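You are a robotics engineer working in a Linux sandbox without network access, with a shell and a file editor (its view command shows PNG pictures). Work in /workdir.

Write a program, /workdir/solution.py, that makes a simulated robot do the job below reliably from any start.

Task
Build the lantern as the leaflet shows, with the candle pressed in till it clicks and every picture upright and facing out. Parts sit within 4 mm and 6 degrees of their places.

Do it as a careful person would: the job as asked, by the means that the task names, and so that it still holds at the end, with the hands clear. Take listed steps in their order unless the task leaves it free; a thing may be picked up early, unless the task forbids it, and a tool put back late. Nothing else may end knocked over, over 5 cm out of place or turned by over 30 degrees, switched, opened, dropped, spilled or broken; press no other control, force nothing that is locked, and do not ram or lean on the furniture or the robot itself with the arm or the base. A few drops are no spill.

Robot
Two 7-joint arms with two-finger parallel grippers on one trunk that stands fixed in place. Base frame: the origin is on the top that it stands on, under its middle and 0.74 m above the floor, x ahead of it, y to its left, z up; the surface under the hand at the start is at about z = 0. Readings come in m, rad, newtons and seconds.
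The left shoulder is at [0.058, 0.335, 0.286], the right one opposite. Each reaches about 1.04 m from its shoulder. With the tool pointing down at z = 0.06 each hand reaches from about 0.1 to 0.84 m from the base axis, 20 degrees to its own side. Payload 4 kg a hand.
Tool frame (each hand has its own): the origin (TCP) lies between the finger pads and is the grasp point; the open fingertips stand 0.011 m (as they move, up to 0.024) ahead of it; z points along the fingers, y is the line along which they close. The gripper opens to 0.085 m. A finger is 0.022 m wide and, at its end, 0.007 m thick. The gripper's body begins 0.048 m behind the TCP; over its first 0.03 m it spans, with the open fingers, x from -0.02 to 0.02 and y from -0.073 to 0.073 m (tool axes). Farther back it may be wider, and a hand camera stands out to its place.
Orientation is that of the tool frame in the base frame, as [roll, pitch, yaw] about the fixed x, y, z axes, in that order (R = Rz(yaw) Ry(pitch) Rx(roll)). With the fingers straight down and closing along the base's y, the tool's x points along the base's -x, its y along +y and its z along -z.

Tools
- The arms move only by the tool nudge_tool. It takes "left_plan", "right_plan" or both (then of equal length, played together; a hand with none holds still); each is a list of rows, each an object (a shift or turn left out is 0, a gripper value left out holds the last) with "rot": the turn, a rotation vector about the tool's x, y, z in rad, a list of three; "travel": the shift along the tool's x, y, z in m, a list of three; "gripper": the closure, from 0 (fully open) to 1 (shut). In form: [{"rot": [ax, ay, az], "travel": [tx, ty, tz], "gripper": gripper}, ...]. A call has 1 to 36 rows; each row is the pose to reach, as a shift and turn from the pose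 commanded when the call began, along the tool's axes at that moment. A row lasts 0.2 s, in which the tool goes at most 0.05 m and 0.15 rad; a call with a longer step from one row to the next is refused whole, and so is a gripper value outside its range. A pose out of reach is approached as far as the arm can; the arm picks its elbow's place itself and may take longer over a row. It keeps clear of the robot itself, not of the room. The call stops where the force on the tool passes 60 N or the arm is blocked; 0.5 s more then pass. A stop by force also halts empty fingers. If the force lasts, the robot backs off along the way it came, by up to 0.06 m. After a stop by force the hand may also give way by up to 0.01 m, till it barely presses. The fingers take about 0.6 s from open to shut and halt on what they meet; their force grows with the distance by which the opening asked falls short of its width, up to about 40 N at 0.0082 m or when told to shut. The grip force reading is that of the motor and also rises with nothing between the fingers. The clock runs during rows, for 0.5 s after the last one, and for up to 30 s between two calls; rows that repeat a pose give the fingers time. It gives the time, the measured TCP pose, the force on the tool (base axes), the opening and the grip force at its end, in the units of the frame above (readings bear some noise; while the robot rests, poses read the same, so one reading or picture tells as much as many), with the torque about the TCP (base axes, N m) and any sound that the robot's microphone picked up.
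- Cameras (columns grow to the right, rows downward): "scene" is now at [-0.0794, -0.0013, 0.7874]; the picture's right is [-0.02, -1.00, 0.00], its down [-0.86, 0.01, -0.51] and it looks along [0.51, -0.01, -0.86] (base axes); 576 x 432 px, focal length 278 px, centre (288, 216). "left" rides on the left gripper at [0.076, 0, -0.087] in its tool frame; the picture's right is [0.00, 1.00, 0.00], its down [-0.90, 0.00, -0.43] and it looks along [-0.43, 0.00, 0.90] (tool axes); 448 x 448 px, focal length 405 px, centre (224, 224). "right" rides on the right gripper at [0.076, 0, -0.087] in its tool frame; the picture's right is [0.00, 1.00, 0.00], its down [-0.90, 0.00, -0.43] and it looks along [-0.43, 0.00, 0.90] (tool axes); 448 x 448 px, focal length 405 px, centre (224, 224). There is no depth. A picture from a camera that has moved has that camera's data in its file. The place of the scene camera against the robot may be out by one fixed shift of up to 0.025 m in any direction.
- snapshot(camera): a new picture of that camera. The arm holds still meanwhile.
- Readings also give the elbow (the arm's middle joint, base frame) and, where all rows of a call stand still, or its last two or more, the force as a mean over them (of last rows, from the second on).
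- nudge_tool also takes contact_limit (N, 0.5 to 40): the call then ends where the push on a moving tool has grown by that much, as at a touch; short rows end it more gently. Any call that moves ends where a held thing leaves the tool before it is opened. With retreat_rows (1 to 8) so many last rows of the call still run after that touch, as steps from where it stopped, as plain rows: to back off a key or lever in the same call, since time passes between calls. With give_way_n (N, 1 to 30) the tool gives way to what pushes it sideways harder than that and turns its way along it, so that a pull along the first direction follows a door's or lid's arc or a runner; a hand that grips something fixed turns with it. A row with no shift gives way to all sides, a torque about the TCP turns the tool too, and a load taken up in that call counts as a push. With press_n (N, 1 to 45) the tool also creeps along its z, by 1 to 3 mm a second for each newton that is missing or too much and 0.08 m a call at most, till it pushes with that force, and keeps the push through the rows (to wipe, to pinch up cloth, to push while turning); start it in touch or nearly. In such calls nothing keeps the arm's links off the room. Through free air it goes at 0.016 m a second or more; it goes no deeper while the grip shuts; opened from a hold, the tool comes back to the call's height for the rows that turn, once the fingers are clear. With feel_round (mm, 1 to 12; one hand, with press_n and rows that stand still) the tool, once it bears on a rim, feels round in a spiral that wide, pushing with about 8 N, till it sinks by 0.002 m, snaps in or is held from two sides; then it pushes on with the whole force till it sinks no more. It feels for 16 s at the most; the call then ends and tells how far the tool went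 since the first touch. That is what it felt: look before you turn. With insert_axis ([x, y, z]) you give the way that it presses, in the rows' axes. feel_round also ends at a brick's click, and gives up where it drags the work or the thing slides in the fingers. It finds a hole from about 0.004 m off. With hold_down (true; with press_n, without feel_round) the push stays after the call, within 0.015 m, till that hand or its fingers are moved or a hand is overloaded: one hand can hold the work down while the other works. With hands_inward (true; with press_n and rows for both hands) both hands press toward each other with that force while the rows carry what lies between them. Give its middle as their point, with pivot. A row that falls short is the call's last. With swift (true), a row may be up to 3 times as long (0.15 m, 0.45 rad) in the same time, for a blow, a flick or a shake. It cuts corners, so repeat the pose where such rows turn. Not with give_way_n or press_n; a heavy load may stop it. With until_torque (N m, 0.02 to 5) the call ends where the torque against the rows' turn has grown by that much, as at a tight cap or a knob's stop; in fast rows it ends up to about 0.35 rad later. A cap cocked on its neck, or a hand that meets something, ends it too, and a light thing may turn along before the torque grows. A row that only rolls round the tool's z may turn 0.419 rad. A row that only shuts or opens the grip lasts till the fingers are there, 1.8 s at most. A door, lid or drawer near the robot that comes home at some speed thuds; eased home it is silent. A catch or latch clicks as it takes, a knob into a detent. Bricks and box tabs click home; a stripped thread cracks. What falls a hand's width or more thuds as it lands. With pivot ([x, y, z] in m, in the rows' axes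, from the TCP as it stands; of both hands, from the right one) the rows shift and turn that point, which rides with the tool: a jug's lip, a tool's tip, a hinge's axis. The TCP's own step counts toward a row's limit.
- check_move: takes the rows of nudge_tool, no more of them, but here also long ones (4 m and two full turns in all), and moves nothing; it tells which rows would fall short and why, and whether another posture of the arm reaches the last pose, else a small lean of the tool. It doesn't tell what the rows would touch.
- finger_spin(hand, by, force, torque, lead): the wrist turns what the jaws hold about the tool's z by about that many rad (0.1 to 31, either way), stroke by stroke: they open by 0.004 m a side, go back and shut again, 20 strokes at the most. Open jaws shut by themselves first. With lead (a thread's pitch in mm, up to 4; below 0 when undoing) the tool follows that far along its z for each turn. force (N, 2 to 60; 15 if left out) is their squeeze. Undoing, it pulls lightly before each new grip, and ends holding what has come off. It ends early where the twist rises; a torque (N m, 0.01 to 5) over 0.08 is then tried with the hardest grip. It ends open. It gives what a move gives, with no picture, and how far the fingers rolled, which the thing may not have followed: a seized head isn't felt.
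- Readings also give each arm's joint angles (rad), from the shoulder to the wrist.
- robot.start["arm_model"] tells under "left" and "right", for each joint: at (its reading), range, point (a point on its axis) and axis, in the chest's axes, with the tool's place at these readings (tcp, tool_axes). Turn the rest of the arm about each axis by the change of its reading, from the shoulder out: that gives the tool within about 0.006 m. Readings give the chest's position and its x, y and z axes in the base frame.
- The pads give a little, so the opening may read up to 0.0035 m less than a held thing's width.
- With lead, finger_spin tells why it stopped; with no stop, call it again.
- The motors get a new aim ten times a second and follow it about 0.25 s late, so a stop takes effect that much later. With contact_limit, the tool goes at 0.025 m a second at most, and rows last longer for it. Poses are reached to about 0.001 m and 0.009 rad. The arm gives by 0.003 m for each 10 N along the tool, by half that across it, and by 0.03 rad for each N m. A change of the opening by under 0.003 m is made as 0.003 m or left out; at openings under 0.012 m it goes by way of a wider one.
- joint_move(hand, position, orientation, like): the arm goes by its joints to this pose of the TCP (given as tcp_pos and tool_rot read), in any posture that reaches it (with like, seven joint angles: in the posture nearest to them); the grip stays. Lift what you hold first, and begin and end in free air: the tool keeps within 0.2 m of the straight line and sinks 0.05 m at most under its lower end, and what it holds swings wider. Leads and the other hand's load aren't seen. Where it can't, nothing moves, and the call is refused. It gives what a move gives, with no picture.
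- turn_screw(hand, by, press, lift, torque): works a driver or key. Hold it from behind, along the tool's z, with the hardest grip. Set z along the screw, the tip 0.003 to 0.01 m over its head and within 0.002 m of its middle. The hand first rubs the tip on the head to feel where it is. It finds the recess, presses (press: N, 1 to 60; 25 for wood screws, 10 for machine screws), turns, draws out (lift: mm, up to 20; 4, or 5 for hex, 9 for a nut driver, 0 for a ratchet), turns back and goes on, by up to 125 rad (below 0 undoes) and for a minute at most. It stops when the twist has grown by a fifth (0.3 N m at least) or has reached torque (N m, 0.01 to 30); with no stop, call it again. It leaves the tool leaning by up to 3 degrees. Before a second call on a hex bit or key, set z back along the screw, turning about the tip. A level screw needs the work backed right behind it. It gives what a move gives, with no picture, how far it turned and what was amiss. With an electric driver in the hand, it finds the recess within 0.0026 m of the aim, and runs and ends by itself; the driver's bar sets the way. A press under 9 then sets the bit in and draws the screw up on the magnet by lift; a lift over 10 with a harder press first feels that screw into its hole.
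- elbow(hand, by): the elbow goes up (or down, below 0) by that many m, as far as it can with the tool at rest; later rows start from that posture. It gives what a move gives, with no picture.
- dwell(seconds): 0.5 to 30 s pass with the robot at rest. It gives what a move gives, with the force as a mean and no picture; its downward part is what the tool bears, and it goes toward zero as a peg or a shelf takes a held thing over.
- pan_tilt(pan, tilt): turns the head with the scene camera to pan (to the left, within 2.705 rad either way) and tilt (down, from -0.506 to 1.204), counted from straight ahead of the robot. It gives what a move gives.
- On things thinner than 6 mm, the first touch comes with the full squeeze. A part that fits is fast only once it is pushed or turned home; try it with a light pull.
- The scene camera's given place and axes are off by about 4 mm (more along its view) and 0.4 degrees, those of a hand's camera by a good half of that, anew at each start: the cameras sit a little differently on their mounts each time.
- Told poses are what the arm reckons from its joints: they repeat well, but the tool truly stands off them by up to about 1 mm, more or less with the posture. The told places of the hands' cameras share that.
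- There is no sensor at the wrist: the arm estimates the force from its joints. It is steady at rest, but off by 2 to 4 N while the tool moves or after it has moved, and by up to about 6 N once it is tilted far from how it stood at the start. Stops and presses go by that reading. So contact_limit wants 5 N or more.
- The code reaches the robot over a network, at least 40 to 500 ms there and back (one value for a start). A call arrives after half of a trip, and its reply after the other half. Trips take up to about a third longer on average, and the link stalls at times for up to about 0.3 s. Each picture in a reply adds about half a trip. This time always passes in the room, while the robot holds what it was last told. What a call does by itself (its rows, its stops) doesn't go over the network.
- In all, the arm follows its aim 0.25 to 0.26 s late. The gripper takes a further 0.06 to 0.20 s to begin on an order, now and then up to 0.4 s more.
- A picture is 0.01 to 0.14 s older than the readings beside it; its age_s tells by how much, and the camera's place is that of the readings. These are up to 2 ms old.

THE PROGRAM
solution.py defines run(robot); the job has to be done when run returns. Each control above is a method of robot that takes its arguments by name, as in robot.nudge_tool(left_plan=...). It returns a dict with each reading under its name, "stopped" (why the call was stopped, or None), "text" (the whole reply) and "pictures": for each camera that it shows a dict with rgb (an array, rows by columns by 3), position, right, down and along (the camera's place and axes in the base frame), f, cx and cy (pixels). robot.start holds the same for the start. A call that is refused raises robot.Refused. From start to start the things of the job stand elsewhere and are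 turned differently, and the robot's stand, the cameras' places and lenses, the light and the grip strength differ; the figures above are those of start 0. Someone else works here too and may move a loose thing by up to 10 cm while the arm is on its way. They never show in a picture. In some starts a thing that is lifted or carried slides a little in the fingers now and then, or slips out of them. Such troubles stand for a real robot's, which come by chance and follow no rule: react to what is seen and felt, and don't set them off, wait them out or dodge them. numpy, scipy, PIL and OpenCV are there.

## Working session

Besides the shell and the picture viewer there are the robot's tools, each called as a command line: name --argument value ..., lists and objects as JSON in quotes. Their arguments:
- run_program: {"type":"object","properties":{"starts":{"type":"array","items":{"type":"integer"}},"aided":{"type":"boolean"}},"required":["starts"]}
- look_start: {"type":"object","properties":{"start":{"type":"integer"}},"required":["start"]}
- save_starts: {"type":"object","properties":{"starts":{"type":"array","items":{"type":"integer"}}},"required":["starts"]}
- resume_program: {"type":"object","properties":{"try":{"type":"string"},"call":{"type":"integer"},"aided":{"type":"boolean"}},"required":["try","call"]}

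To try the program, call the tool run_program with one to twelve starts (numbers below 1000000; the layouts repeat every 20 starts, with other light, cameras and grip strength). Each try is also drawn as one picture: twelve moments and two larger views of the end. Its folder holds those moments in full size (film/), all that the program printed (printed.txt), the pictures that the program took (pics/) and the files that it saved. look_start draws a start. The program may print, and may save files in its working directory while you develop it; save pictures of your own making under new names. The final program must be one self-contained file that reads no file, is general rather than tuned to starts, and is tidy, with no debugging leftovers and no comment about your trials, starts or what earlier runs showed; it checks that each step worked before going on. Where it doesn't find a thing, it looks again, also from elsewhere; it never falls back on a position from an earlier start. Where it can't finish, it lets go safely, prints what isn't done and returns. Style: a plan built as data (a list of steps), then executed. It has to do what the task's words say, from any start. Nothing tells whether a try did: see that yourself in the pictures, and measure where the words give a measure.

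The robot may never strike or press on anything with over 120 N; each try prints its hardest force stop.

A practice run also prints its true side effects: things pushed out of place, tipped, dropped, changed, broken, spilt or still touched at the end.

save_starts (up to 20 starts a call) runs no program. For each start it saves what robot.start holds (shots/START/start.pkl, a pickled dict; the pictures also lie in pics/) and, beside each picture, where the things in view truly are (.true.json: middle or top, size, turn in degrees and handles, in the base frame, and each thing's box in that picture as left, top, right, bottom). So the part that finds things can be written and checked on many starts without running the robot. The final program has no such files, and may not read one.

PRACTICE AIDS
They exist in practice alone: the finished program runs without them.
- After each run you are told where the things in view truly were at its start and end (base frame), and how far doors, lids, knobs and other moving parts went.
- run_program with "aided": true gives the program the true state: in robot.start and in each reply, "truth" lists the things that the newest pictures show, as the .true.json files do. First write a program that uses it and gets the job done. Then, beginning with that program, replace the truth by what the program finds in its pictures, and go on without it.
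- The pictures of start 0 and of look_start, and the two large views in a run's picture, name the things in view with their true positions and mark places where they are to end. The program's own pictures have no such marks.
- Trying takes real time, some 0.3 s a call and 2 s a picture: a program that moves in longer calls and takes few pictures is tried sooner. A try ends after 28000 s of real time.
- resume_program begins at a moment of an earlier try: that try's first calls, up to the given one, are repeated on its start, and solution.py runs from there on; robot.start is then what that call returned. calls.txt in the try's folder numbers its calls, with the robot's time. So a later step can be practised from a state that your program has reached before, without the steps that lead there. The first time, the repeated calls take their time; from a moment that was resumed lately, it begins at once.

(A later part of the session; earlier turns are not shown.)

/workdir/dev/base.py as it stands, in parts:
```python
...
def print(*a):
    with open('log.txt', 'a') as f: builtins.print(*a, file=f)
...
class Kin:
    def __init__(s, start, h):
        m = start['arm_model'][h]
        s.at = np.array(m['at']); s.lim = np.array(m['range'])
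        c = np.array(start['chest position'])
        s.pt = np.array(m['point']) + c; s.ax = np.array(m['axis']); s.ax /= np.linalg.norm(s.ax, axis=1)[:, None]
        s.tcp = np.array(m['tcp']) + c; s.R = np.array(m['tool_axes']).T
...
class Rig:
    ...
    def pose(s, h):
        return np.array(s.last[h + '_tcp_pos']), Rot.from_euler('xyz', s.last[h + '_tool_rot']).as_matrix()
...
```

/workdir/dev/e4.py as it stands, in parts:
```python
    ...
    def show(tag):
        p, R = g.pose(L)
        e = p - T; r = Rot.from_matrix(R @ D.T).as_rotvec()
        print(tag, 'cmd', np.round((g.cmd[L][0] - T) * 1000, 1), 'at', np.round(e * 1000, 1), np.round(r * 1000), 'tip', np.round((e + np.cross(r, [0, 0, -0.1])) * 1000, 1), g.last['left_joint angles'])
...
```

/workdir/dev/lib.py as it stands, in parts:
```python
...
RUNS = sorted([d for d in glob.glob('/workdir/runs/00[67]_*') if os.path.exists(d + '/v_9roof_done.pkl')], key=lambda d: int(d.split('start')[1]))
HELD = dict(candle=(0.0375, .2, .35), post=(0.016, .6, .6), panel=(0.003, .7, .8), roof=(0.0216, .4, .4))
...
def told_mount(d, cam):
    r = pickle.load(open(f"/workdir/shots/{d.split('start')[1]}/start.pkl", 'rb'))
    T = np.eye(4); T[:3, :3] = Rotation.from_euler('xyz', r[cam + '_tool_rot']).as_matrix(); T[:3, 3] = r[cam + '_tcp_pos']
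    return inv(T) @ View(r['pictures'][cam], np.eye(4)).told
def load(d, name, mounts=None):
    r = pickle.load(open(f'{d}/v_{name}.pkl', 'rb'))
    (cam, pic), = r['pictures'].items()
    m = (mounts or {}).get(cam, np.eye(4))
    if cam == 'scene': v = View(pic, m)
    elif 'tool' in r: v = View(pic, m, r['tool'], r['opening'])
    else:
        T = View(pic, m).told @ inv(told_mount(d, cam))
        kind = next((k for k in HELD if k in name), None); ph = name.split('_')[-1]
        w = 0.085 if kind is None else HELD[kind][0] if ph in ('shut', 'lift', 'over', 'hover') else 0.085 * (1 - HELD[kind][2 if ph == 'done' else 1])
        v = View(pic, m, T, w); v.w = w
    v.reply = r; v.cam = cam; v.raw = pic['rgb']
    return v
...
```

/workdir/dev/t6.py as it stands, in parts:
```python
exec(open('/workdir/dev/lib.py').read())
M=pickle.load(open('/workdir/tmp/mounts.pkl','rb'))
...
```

View /workdir/tmp/z.png

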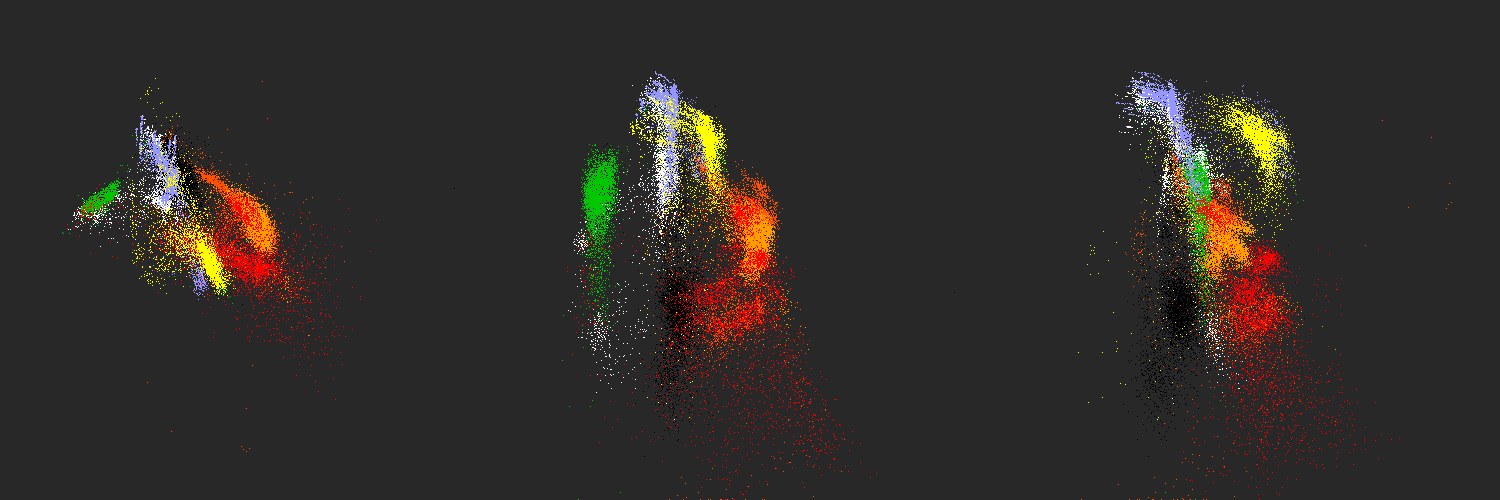

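```bash
cd /workdir; cat > src/a_geom.py <<'EOF'
"""Builds the picture lantern from its kit, in the order of the leaflet.

Parts are found by their colour and measured by laying their shapes on the edges in the hand
cameras' pictures. Each step of PLAN takes one part, sets it in and checks that it sits.
"""
import itertools
from dataclasses import dataclass
from functools import lru_cache

import cv2
import numpy as np
from scipy.spatial import ConvexHull
from scipy.spatial.transform import Rotation

PI = np.pi
MM = 0.001
QUARTERS = (0.0, PI / 2, PI, -PI / 2)


class Mishap(Exception):
    """A step went wrong in a way that a fresh look may mend."""


class Stuck(Exception):
    """The job cannot go on."""


# ---------------------------------------------------------------- poses (4 x 4 matrices)

def shift(x=0.0, y=0.0, z=0.0):
    T = np.eye(4)
    T[:3, 3] = x, y, z
    return T


def turn(x=0.0, y=0.0, z=0.0):
    T = np.eye(4)
    T[:3, :3] = cv2.Rodrigues(np.array([x, y, z], float))[0]
    return T


def twist(v):
    return shift(*v[:3]) @ turn(*v[3:])


def apply(T, points):
    return points @ T[:3, :3].T + T[:3, 3]


def rotvec(T):
    return Rotation.from_matrix(T[:3, :3]).as_rotvec()


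def placed(T, position):
    """The orientation of T at another position."""
    return shift(*(position - T[:3, 3])) @ T


def raised(T, height):
    """T, lifted to that height if it is lower."""
    return shift(z=max(0.0, height - T[2, 3])) @ T


def norm(v):
    return np.linalg.norm(v, axis=-1)


def wrap(angle, period=2 * PI):
    return (angle + period / 2) % period - period / 2


def lean(tool):
    """The angle by which a tool points away from straight down."""
    return np.arccos(np.clip(-tool[2, 2], -1, 1))


def heading(tool):
    """The turn of a tool about the vertical."""
    return np.arctan2(-tool[1, 0] - tool[0, 1], tool[1, 1] - tool[0, 0])


inv = np.linalg.inv
DOWN = turn(y=PI)


# ---------------------------------------------------------------- shapes (given in mm)

def slab(x0, x1, y0, y1, z):
    return [(x0, y0, z), (x1, y0, z), (x1, y1, z), (x0, y1, z)]


def square(half, z, x=0.0, y=0.0):
    return slab(x - half, x + half, y - half, y + half, z)


def circle(radius, z):
    return [(radius * np.cos(a), radius * np.sin(a), z) for a in np.arange(24) * PI / 12]


def box(x0, x1, y0, y1, z0, z1):
    return slab(x0, x1, y0, y1, z0) + slab(x0, x1, y0, y1, z1)


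def lathe(*profile):
    return [point for radius, z in profile for point in circle(radius, z)]


def fourfold(points):
    return [apply(turn(z=a), np.array(points, float)) for a in QUARTERS]


def along(a, b, spacing):
    """Evenly spaced points between a and b."""
    count = max(1, int(norm(b - a) / spacing))
    return a + np.outer(np.arange(count) + 0.5, b - a) / count


class Shape:
    """A union of convex solids. Pictures show the edges of the sharp ones, and the lines."""

    def __init__(self, sharp=(), plain=(), lines=(), spacing=2.0):
        self.corners = [np.array(solid, float) * MM for solid in (*sharp, *plain)]
        self.planes, edges, skin = [], [], []
        for number, corners in enumerate(self.corners):
            hull = ConvexHull(corners)
            self.planes.append(np.unique(hull.equations.round(7), axis=0))
            for i, neighbours in enumerate(hull.neighbors):
                for j in neighbours[neighbours > i]:
                    n1, n2 = hull.equations[i, :3], hull.equations[j, :3]
                    a, b = corners[np.intersect1d(hull.simplices[i], hull.simplices[j])]
                    if n1 @ n2 < 0.9999:
                        skin += [a, b, *along(a, b, max(5 * MM, norm(b - a) / 20))]
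                        if number < len(sharp):
                            edges.append((a, b, n1, n2 if n1 @ n2 > 0.8 else -n1))
        for line in lines:
            ring = np.array(line, float) * MM
            edges += [(a, b, (0, 0, 1), (0, 0, -1)) for a, b in zip(ring, np.roll(ring, 1, 0))]
        rows = []
        for a, b, n1, n2 in edges:
            points = along(a, b, spacing * MM)
            rows += [(point, (b - a) / len(points), n1, n2) for point in points]
        self.points, self.runs, self.left, self.right = np.array(rows).reshape(-1, 4, 3).transpose(1, 0, 2)
        self.skin = np.unique(skin, axis=0)
        self.middle = (self.skin.min(0) + self.skin.max(0)) / 2
        self.radius = norm(self.skin - self.middle).max()

    def hides(self, eye, points):
        """Which sight lines from the eye to the points pass through the shape."""
        hidden = np.zeros(len(points), bool)
        for planes in self.planes:
            out = planes[:, :3] @ eye + planes[:, 3] + 0.02 * MM
            rate = (points - eye) @ planes[:, :3].T
            cross = -out / np.where(np.abs(rate) < 1e-12, 1e-12, rate)
            enter = np.where(rate <= -1e-12, cross, 0.0).max(1)
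            leave = np.where(rate <= -1e-12, 1.0, cross).min(1)
            hidden |= enter < np.minimum(leave, 1.0)
        return hidden

    def distance(self, points):
        """A lower bound of each point's distance from the shape, below 0 inside it."""
        return np.min([(points @ planes[:, :3].T + planes[:, 3]).max(1) for planes in self.planes], axis=0)


@dataclass(eq=False)
class Thing:
    """A shape at a pose in the base frame."""
    shape: Shape
    pose: np.ndarray
    colour: str = ""

    @property
    def middle(self):
        return apply(self.pose, self.shape.middle)

    def gap(self, others):
        """About the least distance to any of the others."""
        least = 0.1
        for other in others:
            if norm(self.middle - other.middle) - self.shape.radius - other.shape.radius < least:
                M = inv(other.pose) @ self.pose
                least = min(least, other.shape.distance(apply(M, self.shape.skin)).min(),
                            self.shape.distance(apply(inv(M), other.shape.skin)).min())
        return least
EOF
cat > src/b_models.py <<'EOF'


# ---------------------------------------------------------------- the kit and the gripper

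BOARD_TOP = 0.008
HOLE = 42
TABLE = Shape(plain=[box(-1000, 1000, -1000, 1000, -100, 0)])
BOARD = Shape(plain=[box(-150, 150, -380, 380, 0, 8)], lines=[slab(-150, 150, -380, 380, 8)], spacing=8)
LEAFLET_ZONE = Shape(plain=[slab(165, 450, -400, 400, 0) + slab(220, 450, -400, 400, 280)])
BASE = Shape(plain=[square(57.4, 0) + square(57.4, 24) + square(56, 26), lathe((14.9, 26), (14.9, 34))],
             lines=[square(57.6, 25), circle(15, 34), *fourfold(square(5.5, 26, HOLE, HOLE))])
POST = Shape([*fourfold(slab(1.8, 8, 1.8, 8, 18) + slab(1.8, 8, 1.8, 8, 103.5) + slab(3.2, 7.3, 3.2, 7.3, 107.4)),
              square(5, 0) + square(5.4, 18), square(4, 18) + square(4, 107.4)])
PANEL = Shape([box(-1.5, 1.5, -37.5, 37.5, 0, 88)], spacing=1.5)
CANDLE = Shape([lathe((19, 8), (19, 27.8), (17.8, 29)), lathe((10.5, 0), (10.5, 8)),
                lathe((3.2, 29), (6, 35), (4, 44.5), (1, 52))])
ROOF = Shape([square(61, 11) + square(9.5, 41)], spacing=3,
             plain=[square(56, 0) + square(56, 11), lathe((9, 41), (9, 58)), lathe((10.8, 58), (10.3, 61), (3, 67))])


def fingertip(opening):
    """How far the fingertips stand ahead of the TCP."""
    return 0.057 * np.sqrt(1 - ((opening / 2 - 0.005) / 0.057) ** 2) - 0.033


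@lru_cache(maxsize=None)
def gripper(opening, whole=True):
    """The fingers in the tool frame at an opening in mm; if whole, with body, wrist and camera."""
    w, tip = opening / 2, fingertip(opening * MM) / MM
    pad = box(-11, 11, w, w + 7.5, tip - 38, tip)
    link = slab(-14, 14, w + 6, w + 11, tip - 18) + slab(-14, 14, w + 1, w + 19, tip - 44)
    knuckle = slab(-20, 20, w + 1, w + 19, tip - 44) + slab(-20, 20, 5, 70, -80)
    fingers = [np.array(solid) * [1, side, 1] for solid in (pad, link, knuckle) for side in (1, -1)]
    rest = [box(-20, 20, -45, 45, -80, -48), lathe((47, -300), (47, -80)), box(40, 96, -24, 24, -125, -78)]
    return Shape(plain=fingers + rest * whole)


@dataclass(eq=False)
class Grip:
    """A way to hold a part: the tool's pose on it, and whether the part can be set in from it."""
    pose: np.ndarray
    width: float
    opening: float
    final: bool
    cost: float


def grips(pivot, reach, width, opening, headings, tilts, final=True, cost=0.0):
    """Grips about a pivot in the part (y, z), which lies that far ahead of the TCP; all in mm."""
    return [Grip(shift(0, *np.multiply(pivot, MM)) @ turn(z=h) @ DOWN @ turn(y=t) @ shift(z=-reach * MM),
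                 width * MM, opening * MM, final, cost)
            for h in headings for t in sorted({*tilts, *(-t for t in tilts)})]


@dataclass(eq=False)
class Kind:
    """A kind of part. Its frame stands at its foot, z up; a panel's picture faces its x."""
    name: str
    shape: Shape
    colour: str
    count: int
    turns: tuple        # turns about z that leave it as good as before
    grips: list
    lead: float         # length of the guided way into its seat
    push: float         # force that sets it in
    crown: float        # height of the face that the fingertips may press on
    holder: Shape = None


SLIGHT = (0.0, 0.12, 0.25)
FACES = (PI / 2, -PI / 2)
KINDS = {kind.name: kind for kind in (
    Kind("base", BASE, "brown", 1, QUARTERS, [], 0, 0, 0),
    Kind("roof", ROOF, "brown", 1, QUARTERS, grips((0, 59), 6, 21.6, 50, QUARTERS, SLIGHT), 0.008, 10, 0.067),
    Kind("post", POST, "brown", 4, QUARTERS,
         grips((0, 90), 4, 16, 34, QUARTERS, SLIGHT + (0.5,))
         + [grip for z in (50, 40, 30) for grip in
            grips((0, z), 16, 16, 30, QUARTERS, (PI / 2, 1.2), False, (50 - z) / 100)],
         0.018, 12, 0.1075, Shape(plain=[square(9.5, 0) + square(9.5, 17.9)])),
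    Kind("panel", PANEL, "white", 4, (0.0,),
         grips((0, 74), 4, 3, 25, FACES, SLIGHT)
         + [grip for z in (44, 32, 56, 20) for reach in (8, 12) for grip in
            grips((0, z), reach, 75, 83, (0, PI), (PI / 2,), False, abs(z - 44) / 100 + reach / 100)],
         0.090, 12, 0.088, Shape(plain=[box(-4.5, 4.5, -41, 41, 0, 12)])),
    Kind("candle", CANDLE, "white", 1, tuple(np.arange(8) * PI / 4),
         grips((0, 19), 10, 38, 66, QUARTERS, SLIGHT + (0.55, 0.8, 1.05)),
         0.008, 25, 0.029, Shape(plain=[lathe((15, 0), (15, 7))])),
)}
EOF
cat > src/c_vision.py <<'EOF'


# ---------------------------------------------------------------- seeing

class View:
    """One picture. With an arm, it takes that arm's camera correction and is partly hidden by its fingers."""

    def __init__(self, picture, arm=None):
        axes = np.array([picture[k] for k in ("right", "down", "along")]).T
        self.told = shift(*picture["position"]) @ turn(*rotvec(axes))
        self.arm = arm
        self.fingers = [Thing(gripper(round(arm.opening / MM), False), arm.tool)] if arm else []
        self.f, self.centre = picture["f"], np.array([picture["cx"], picture["cy"]]) - 0.5
        rgb = cv2.GaussianBlur(np.asarray(picture["rgb"], np.float32), (0, 0), 0.8)
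        self.size = np.array(rgb.shape[1::-1])
        self.contrast = rgb @ np.float32([[0.3, 1.5, 0], [0.4, -1.5, 0.7], [0.3, 0, -0.7]])
        log = np.log(rgb + 8)
        tone = np.array([log[..., 0] - log[..., 1], log[..., 2] - log[..., 1], log.mean(2)])
        board = tone[0] < np.percentile(tone[0], 2) + 0.12
        red, blue, self.light = tone - np.median(tone[:, board], axis=1)[:, None, None]
        green = red < 0.1
        brown = ~green & (self.light < np.minimum(4 * red - 1.35, 0.35))
        self.colours = dict(green=green, brown=brown, white=~green & ~brown & (red - blue < 0.28))

    @property
    def camera(self):
        return self.told @ self.arm.mount if self.arm else self.told

    def pixels(self, seen):
        """The pixels of points given in the camera's frame."""
        return self.f * seen[..., :2] / np.maximum(seen[..., 2:], 1e-3) + self.centre

    def project(self, points):
        return self.pixels(apply(inv(self.camera), points))

    def ground(self, pixels, height):
        """Where the sight lines through the pixels meet a level plane."""
        rays = np.c_[(pixels - self.centre) / self.f, np.ones(len(pixels))] @ self.camera[:3, :3].T
        return self.camera[:3, 3] + rays * (height - self.camera[2, 3]) / rays[:, 2:]

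    def read(self, image, points):
        """The values of an image at the points' pixels; outside it, those of its rim."""
        at = np.clip(self.project(points) + 0.5, 0, self.size - 1).astype(int)
        return image[at[..., 1], at[..., 0]]

    def cover(self, things):
        """The pixels that the things may take up."""
        mask = np.zeros(self.light.shape, np.uint8)
        for thing in things:
            for corners in thing.shape.corners:
                seen = apply(inv(self.camera) @ thing.pose, corners)
                if seen[:, 2].max() > 0.01:
                    outline = self.pixels(seen[seen[:, 2] > 0.01]).clip(-4000, 4000)
                    cv2.fillConvexPoly(mask, cv2.convexHull(np.int32(outline.round())), 1)
        return cv2.dilate(mask, np.ones((7, 7), np.uint8)) > 0

    def evidence(self, colour, others):
        """1 where something new has that colour, -1 where nothing has, 0 where that can't be told."""
        image = np.where(self.colours[colour], 1.0, np.where(self.cover(others), 0.0, -1.0))
        image[self.cover(self.fingers + [thing for thing in others if thing.colour == colour])] = 0
        image = cv2.GaussianBlur(np.float32(image), (0, 0), 1.0)
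        image[[0, -1]] = image[:, [0, -1]] = 0
        return image

    def free(self, points, others):
        """Which points lie in the picture and behind none of the others."""
        at = self.project(points)
        free = (at > 4).all(1) & (at < self.size - 5).all(1)
        for other in self.fingers + list(others):
            local = inv(other.pose)
            free[free] = ~other.shape.hides(apply(local, self.camera[:3, 3]), apply(local, points[free]))
        return free

    def samples(self, things, others):
        """The points and runs of the things' edges that this picture should show."""
        points, runs = [], []
        for thing in things:
            shape = thing.shape
            sight = (inv(thing.pose) @ self.camera)[:3, 3] - shape.points
            outline = (sight * shape.left).sum(1) * (sight * shape.right).sum(1) < 0
            points.append(apply(thing.pose, shape.points[outline]))
            runs.append(shape.runs[outline] @ thing.pose[:3, :3].T)
        points, runs = np.vstack(points), np.vstack(runs)
        free = self.free(points, [*things, *others])
        return points[free], runs[free]

    def match(self, points, runs, M, reach):
        """Find the picture's edge beside each sample; M takes the samples into the camera's frame."""
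        at = self.pixels(apply(M, points))
        run = self.pixels(apply(M, points + runs)) - at
        length = norm(run) + 1e-9
        across = run[:, ::-1] * [1, -1] / length[:, None]
        steps = np.arange(-reach - 1, reach + 1.1, 0.5)
        profile = np.mean([cv2.remap(self.contrast, np.float32((at + s * run)[:, None] + steps[:, None] * across[:, None]),
                                     None, cv2.INTER_CUBIC, borderMode=cv2.BORDER_REPLICATE)
                           for s in (-0.3, 0.0, 0.3)], axis=0)
        slope = norm(profile[:, 2:] - profile[:, :-2])
        before, here, after, steps = slope[:, :-2], slope[:, 1:-1], slope[:, 2:], steps[2:-2]
        merit = np.sqrt(here) * ((here >= before) & (here > after)) * np.exp(-(steps / reach) ** 2)
        best = np.arange(len(at)), merit.argmax(1)
        before, here, after = before[best], here[best], after[best]
        offset = steps[best[1]] + 0.25 * (after - before) / np.maximum(2 * here - before - after, 1e-6)
        length = np.minimum(length, 4.0) / 4
        weight = (merit[best] > 0) * np.clip((here - 2) / 6, 0, 1) * length
        return at + np.clip(offset, -reach, reach)[:, None] * across, across, weight, length


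def adjust(things, views, others, to_camera, spread, reaches):
    """Find the numbers x, expected within spread, that lay the things' edges on those of the pictures.

    to_camera(x, view) takes the things into that camera's frame. Also gives the share of edges found.
    """
    spread = np.array(spread, float)
    x = np.zeros(len(spread))
    used = [(view, *view.samples(things, others)) for view in views]
    used = [entry for entry in used if len(entry[1]) >= 20]
    if not used:
        return x, 0.0
    for reach in reaches:
        found = [view.match(points, runs, to_camera(x * spread, view), reach) for view, points, runs in used]
        target, across, weight, length = map(np.concatenate, zip(*found))

        def miss(x):
            at = [view.pixels(apply(to_camera(x * spread, view), points)) for view, points, _ in used]
            return ((np.vstack(at) - target) * across).sum(1)

        error = miss(x)
        slopes = np.stack([miss(x + 0.01 * unit) - error for unit in np.eye(len(x))], 1) / 0.01
        step = np.zeros(len(x))
        for scale in np.geomspace(reach / 2, 0.5 + reach / 10, 6):
            trust = weight / (1 + ((error + slopes @ step) / scale) ** 2)
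            step = -np.linalg.solve(slopes.T * trust @ slopes + np.eye(len(x)), slopes.T @ (trust * error) + x)
        x += step
    return x * spread, float(weight @ np.exp(-miss(x) ** 2) / length.sum())


def fit(things, views, others, frame, spread, reaches=(5, 3, 2, 2)):
    """The move that lays the things, as one body, on the pictures, and the share of their edges found.

    spread holds the doubt in shift along and turn about the axes of frame.
    """
    back = inv(frame)
    x, share = adjust(things, views, others, lambda x, view: inv(view.camera) @ frame @ twist(x) @ back,
                      spread, reaches)
    return frame @ twist(x) @ back, share


@lru_cache(maxsize=None)
def probes(shape):
    """Points just inside a shape's surface, and points just outside it."""
    rng = np.random.default_rng(0)
    points = rng.uniform(shape.skin.min(0) - 7 * MM, shape.skin.max(0) + 7 * MM, (20000, 3))
    distance = shape.distance(points)
    return points[(distance < 0) & (distance > -4 * MM)][:100], points[(distance > 3 * MM) & (distance < 7 * MM)][:100]


def search(kind, views, others, centre, radius, standing):
    """Likely poses of a part within a radius of a point, best first, by its colour in the pictures."""
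    rng = np.random.default_rng(0)
    shape = kind.shape
    maps = [(view, view.evidence(kind.colour, others)) for view in views]

    def merit(R, t):
        inside, outside = (points @ R.as_matrix().transpose(0, 2, 1) + t[:, None]
                           for points in np.subtract(probes(shape), shape.middle))
        total = sum(view.read(image, inside).mean(1) - 0.5 * view.read(image, outside).clip(0).mean(1)
                    for view, image in maps)
        return total - len(maps) * np.maximum(0, -inside[..., 2].min(1)) / 0.01

    line = np.arange(-radius, radius, 0.005)
    heights = [BOARD_TOP + shape.middle[2]] if standing else np.arange(0.004, 0.15, 0.005)
    spots = np.stack(np.meshgrid(centre[0] + line, centre[1] + line, heights), -1).reshape(-1, 3)
    votes = np.array([view.read(cv2.dilate(image, np.ones((5, 5))), spots) for view, image in maps])
    spots = spots[(votes.min(0) > -0.5) & ((votes > 0.5).sum(0) >= min(2, len(maps)))]
    if not len(spots):
        return []
    count = min(40000, 60 * len(spots))
    t = spots[rng.integers(len(spots), size=count)]
    R = Rotation.from_rotvec(rng.uniform(-PI, PI, (count, 1)) * [0, 0, 1])
    if not standing:
        tips = np.where(rng.random((count, 1)) < 0.5, rng.choice(QUARTERS, (count, 1)), rng.uniform(0, PI, (count, 1)))
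        spins = np.where(rng.random((count, 1)) < 0.6, 0.0, rng.uniform(-PI, PI, (count, 1)))
        R = R * Rotation.from_rotvec(tips * [0, 1, 0]) * Rotation.from_rotvec(spins * [0, 0, 1])
    scores = np.concatenate([merit(R[i:i + 2000], t[i:i + 2000]) for i in range(0, count, 2000)])
    chosen = []
    for i in np.argsort(-scores)[:5000]:
        if len(chosen) < 60 and (norm(t[chosen] - t[i]) < 0.03).sum() < (3 if standing else 12):
            chosen.append(i)
    R, t, scores = R[chosen], t[chosen], scores[chosen]
    free = np.array([[1, 1, 0], [0, 0, 1]]) if standing else np.ones((2, 3))
    for size in np.geomspace(0.006, 0.0004, 150):
        moves = rng.normal(0, size, (2, len(t), 3)) * free[:, None] * (rng.random((2, len(t), 3)) < 0.5)
        R2, t2 = Rotation.from_rotvec(moves[1] * 30) * R, t + moves[0]
        scores2 = merit(R2, t2)
        better = scores2 > scores
        R = Rotation.from_quat(np.where(better[:, None], R2.as_quat(), R.as_quat()))
        t, scores = np.where(better[:, None], t2, t), np.maximum(scores, scores2)
    return [shift(*t[i]) @ turn(*R[int(i)].as_rotvec()) @ shift(*-shape.middle)
            for i in np.argsort(-scores) if scores[i] > 0.15]


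def read_picture(pose, views, others):
    """A panel's pose with its picture upright on its x face, or None if the picture isn't seen."""
    y, z = (grid.ravel() for grid in np.meshgrid(np.linspace(-0.028, 0.028, 15), np.linspace(0.008, 0.080, 19)))
    best, found = 0.0, None
    for view, face in itertools.product(views, (pose, pose @ turn(z=PI))):
        eye = (inv(face) @ view.camera)[:3, 3] - PANEL.middle
        points = apply(face, np.c_[np.full(len(y), 0.0015), y, z])
        free = view.free(points, others)
        if eye[0] > 0.15 * norm(eye) and free.mean() > 0.5:
            light = view.read(view.light, points).reshape(19, 15)
            free = free.reshape(19, 15)
            ink = np.abs(np.diff(light)) * (free[:, 1:] & free[:, :-1])
            low, high = ink[:9].sum() / (free[:9].sum() + 1), ink[10:].sum() / (free[10:].sum() + 1)
            if abs(low - high) > max(best, 0.012):
                best, found = abs(low - high), face if low > high else face @ shift(z=0.088) @ turn(x=PI)
    return found
EOF
python - <<'EOF'
s=open('/workdir/dev/lib.py').read()
a=s.index('def load(')
s=s[:a]+'''from types import SimpleNamespace as NS
def load(d, name, mounts=None):
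    r = pickle.load(open(f'{d}/v_{name}.pkl', 'rb'))
    (cam, pic), = r['pictures'].items()
    m = (mounts or {}).get(cam, r.get('mount', np.eye(4)))
    if cam == 'scene': v = View(pic)
    elif 'tool' in r: v = View(pic, NS(mount=m, tool=r['tool'], opening=r['opening']))
    else:
        T = View(pic).told @ inv(told_mount(d, cam))
        kind = next((k for k in HELD if k in name), None); ph = name.split('_')[-1]
        w = 0.085 if kind is None else HELD[kind][0] if ph in ('shut', 'lift', 'over', 'hover') else 0.085 * (1 - HELD[kind][2 if ph == 'done' else 1])
        v = View(pic, NS(mount=m, tool=T, opening=w))
    v.reply = r; v.cam = cam; v.raw = pic['rgb']
    if v.arm: v.tool = v.arm.tool
    return v
def truth(v, name, near=None):
    c = [o for o in v.reply.get('truth', []) if name in o['name']]
    if not c: return None
    near = v.tool[:3, 3] if near is None else near
    return min(c, key=lambda o: np.linalg.norm(np.array(o['centre'])[:2] - near[:2]))
def draw(v, things, crop=None, S=448, label='', cols=((0, 255, 255), (255, 0, 255), (255, 255, 0))):
    x, y, s = crop or (224, 224, 448)
    im = Image.fromarray(v.raw).crop((x - s // 2, y - s // 2, x + s // 2, y + s // 2)).resize((S, S), Image.BICUBIC)
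    d = ImageDraw.Draw(im); k = S / s
    f = lambda p: (p + 0.5 - [x - s // 2, y - s // 2]) * k
    for i, t in enumerate(things):
        pts, _ = v.samples([t], [o for o in things if o is not t])
        for p in f(v.project(pts)): d.point(list(p), fill=cols[i % len(cols)])
    d.text((3, 3), label, fill=(255, 255, 0))
    return im
def sheet(ims, cols=3, name='z'):
    S = ims[0].width
    W = Image.new('RGB', (S * cols, ims[0].height * ((len(ims) + cols - 1) // cols)))
    for k, im in enumerate(ims): W.paste(im, (k % cols * S, k // cols * ims[0].height))
    W.save(f'/workdir/tmp/{name}.png')
'''
s=s.replace("View(r['pictures'][cam], np.eye(4)).told","View(r['pictures'][cam]).told")
open('/workdir/dev/lib.py','w').write(s)
EOF
cat > dev/t7.py <<'EOF'
exec(open('/workdir/dev/lib.py').read())
M=pickle.load(open('/workdir/tmp/mounts.pkl','rb'))
# fingertip reach, slot size, picture look
res={}
for name in ['cal_left0','0candle_near','1post_near','5panel_near','1post_lift','0candle_lift','9roof_near']:
    E=[]
    for d in RUNS:
        v=load(d,name,M[d]); w=v.arm.opening*500; tip=fingertip(v.arm.opening)*1000; v.fingers=[]
        P=Thing(Shape([box(-11,11,w,w+7.5,tip-37.5,tip),box(-11,11,-w-7.5,-w,tip-37.5,tip)],spacing=1),v.tool)
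        mv,s=fit([P],[v],[],v.tool,[.0001,.001,.004,1e-4,1e-4,1e-4],(8,5,3,2))
        E.append(np.r_[(inv(v.tool)@mv@v.tool)[:3,3]*1000,s])
    print(name,round(w*2),round(tip,1),np.median(E,0),np.std(E,0))
d=RUNS[7]
ims=[]
v=load(d,'6panel_far',M[d]); ims.append(draw(v,[]))
v=load(d,'9roof_lift',M[d]); ims.append(draw(v,[],(380,260,140)))
v=load(d,'cal_right0',M[d]); ims.append(draw(v,[]))
v=load(d,'8panel_done',M[d]); ims.append(draw(v,[]))
sheet(ims,4)
EOF
python dev/t7.py; ls runs/002_start0 runs/003_start0 | head -60 | tr '\n' ' '
```

```text
cal_left0 85 9.9 [0.079 0.028 0.782 0.392] [0.109 0.404 0.81  0.063]
0candle_near 68 16.1 [ 0.271 -0.216  0.69   0.504] [0.139 0.455 0.201 0.07 ]
1post_near 34 22.7 [ 0.287 -0.009  0.289  0.389] [0.197 0.444 0.494 0.069]
5panel_near 26 23.5 [0.039 0.1   1.02  0.385] [0.115 0.542 0.766 0.067]
1post_lift 16 23.9 [-0.058  0.087  0.792  0.296] [0.031 0.574 0.259 0.038]
0candle_lift 38 22.3 [ 0.221 -0.003  0.694  0.278] [0.243 0.26  0.67  0.053]
9roof_near 51 20.2 [ 0.069 -0.122  0.879  0.47 ] [0.13  0.446 0.222 0.068]
runs/002_start0: calls.txt film film.png pics printed.txt solution.py v_base_a.pkl v_base_a.png v_base_top.pkl v_base_top.png v_candle_a.pkl v_candle_a.png v_leaf_00.pkl v_leaf_00.png v_leaf_01.pkl v_leaf_01.png v_leaf_02.pkl v_leaf_02.png v_leaf_03.pkl v_leaf_03.png v_leaf_10.pkl v_leaf_10.png v_leaf_11.pkl v_leaf_11.png v_leaf_12.pkl v_leaf_12.png v_leaf_13.pkl v_leaf_13.png v_leaf_20.pkl v_leaf_20.png v_leaf_21.pkl v_leaf_21.png v_leaf_22.pkl v_leaf_22.png v_leaf_23.pkl v_leaf_23.png v_leaf_all.pkl v_leaf_all.png v_panel_a.pkl v_panel_a.png v_panel_b.pkl v_panel_b.png v_panel_c.pkl v_panel_c.png v_post_a.pkl v_post_a.png v_post_b.pkl v_post_b.png v_post_top.pkl v_post_top.png v_roof_a.pkl v_roof_a.png  runs/003_start0: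 calls.txt film film.png pics printed.txt 
```

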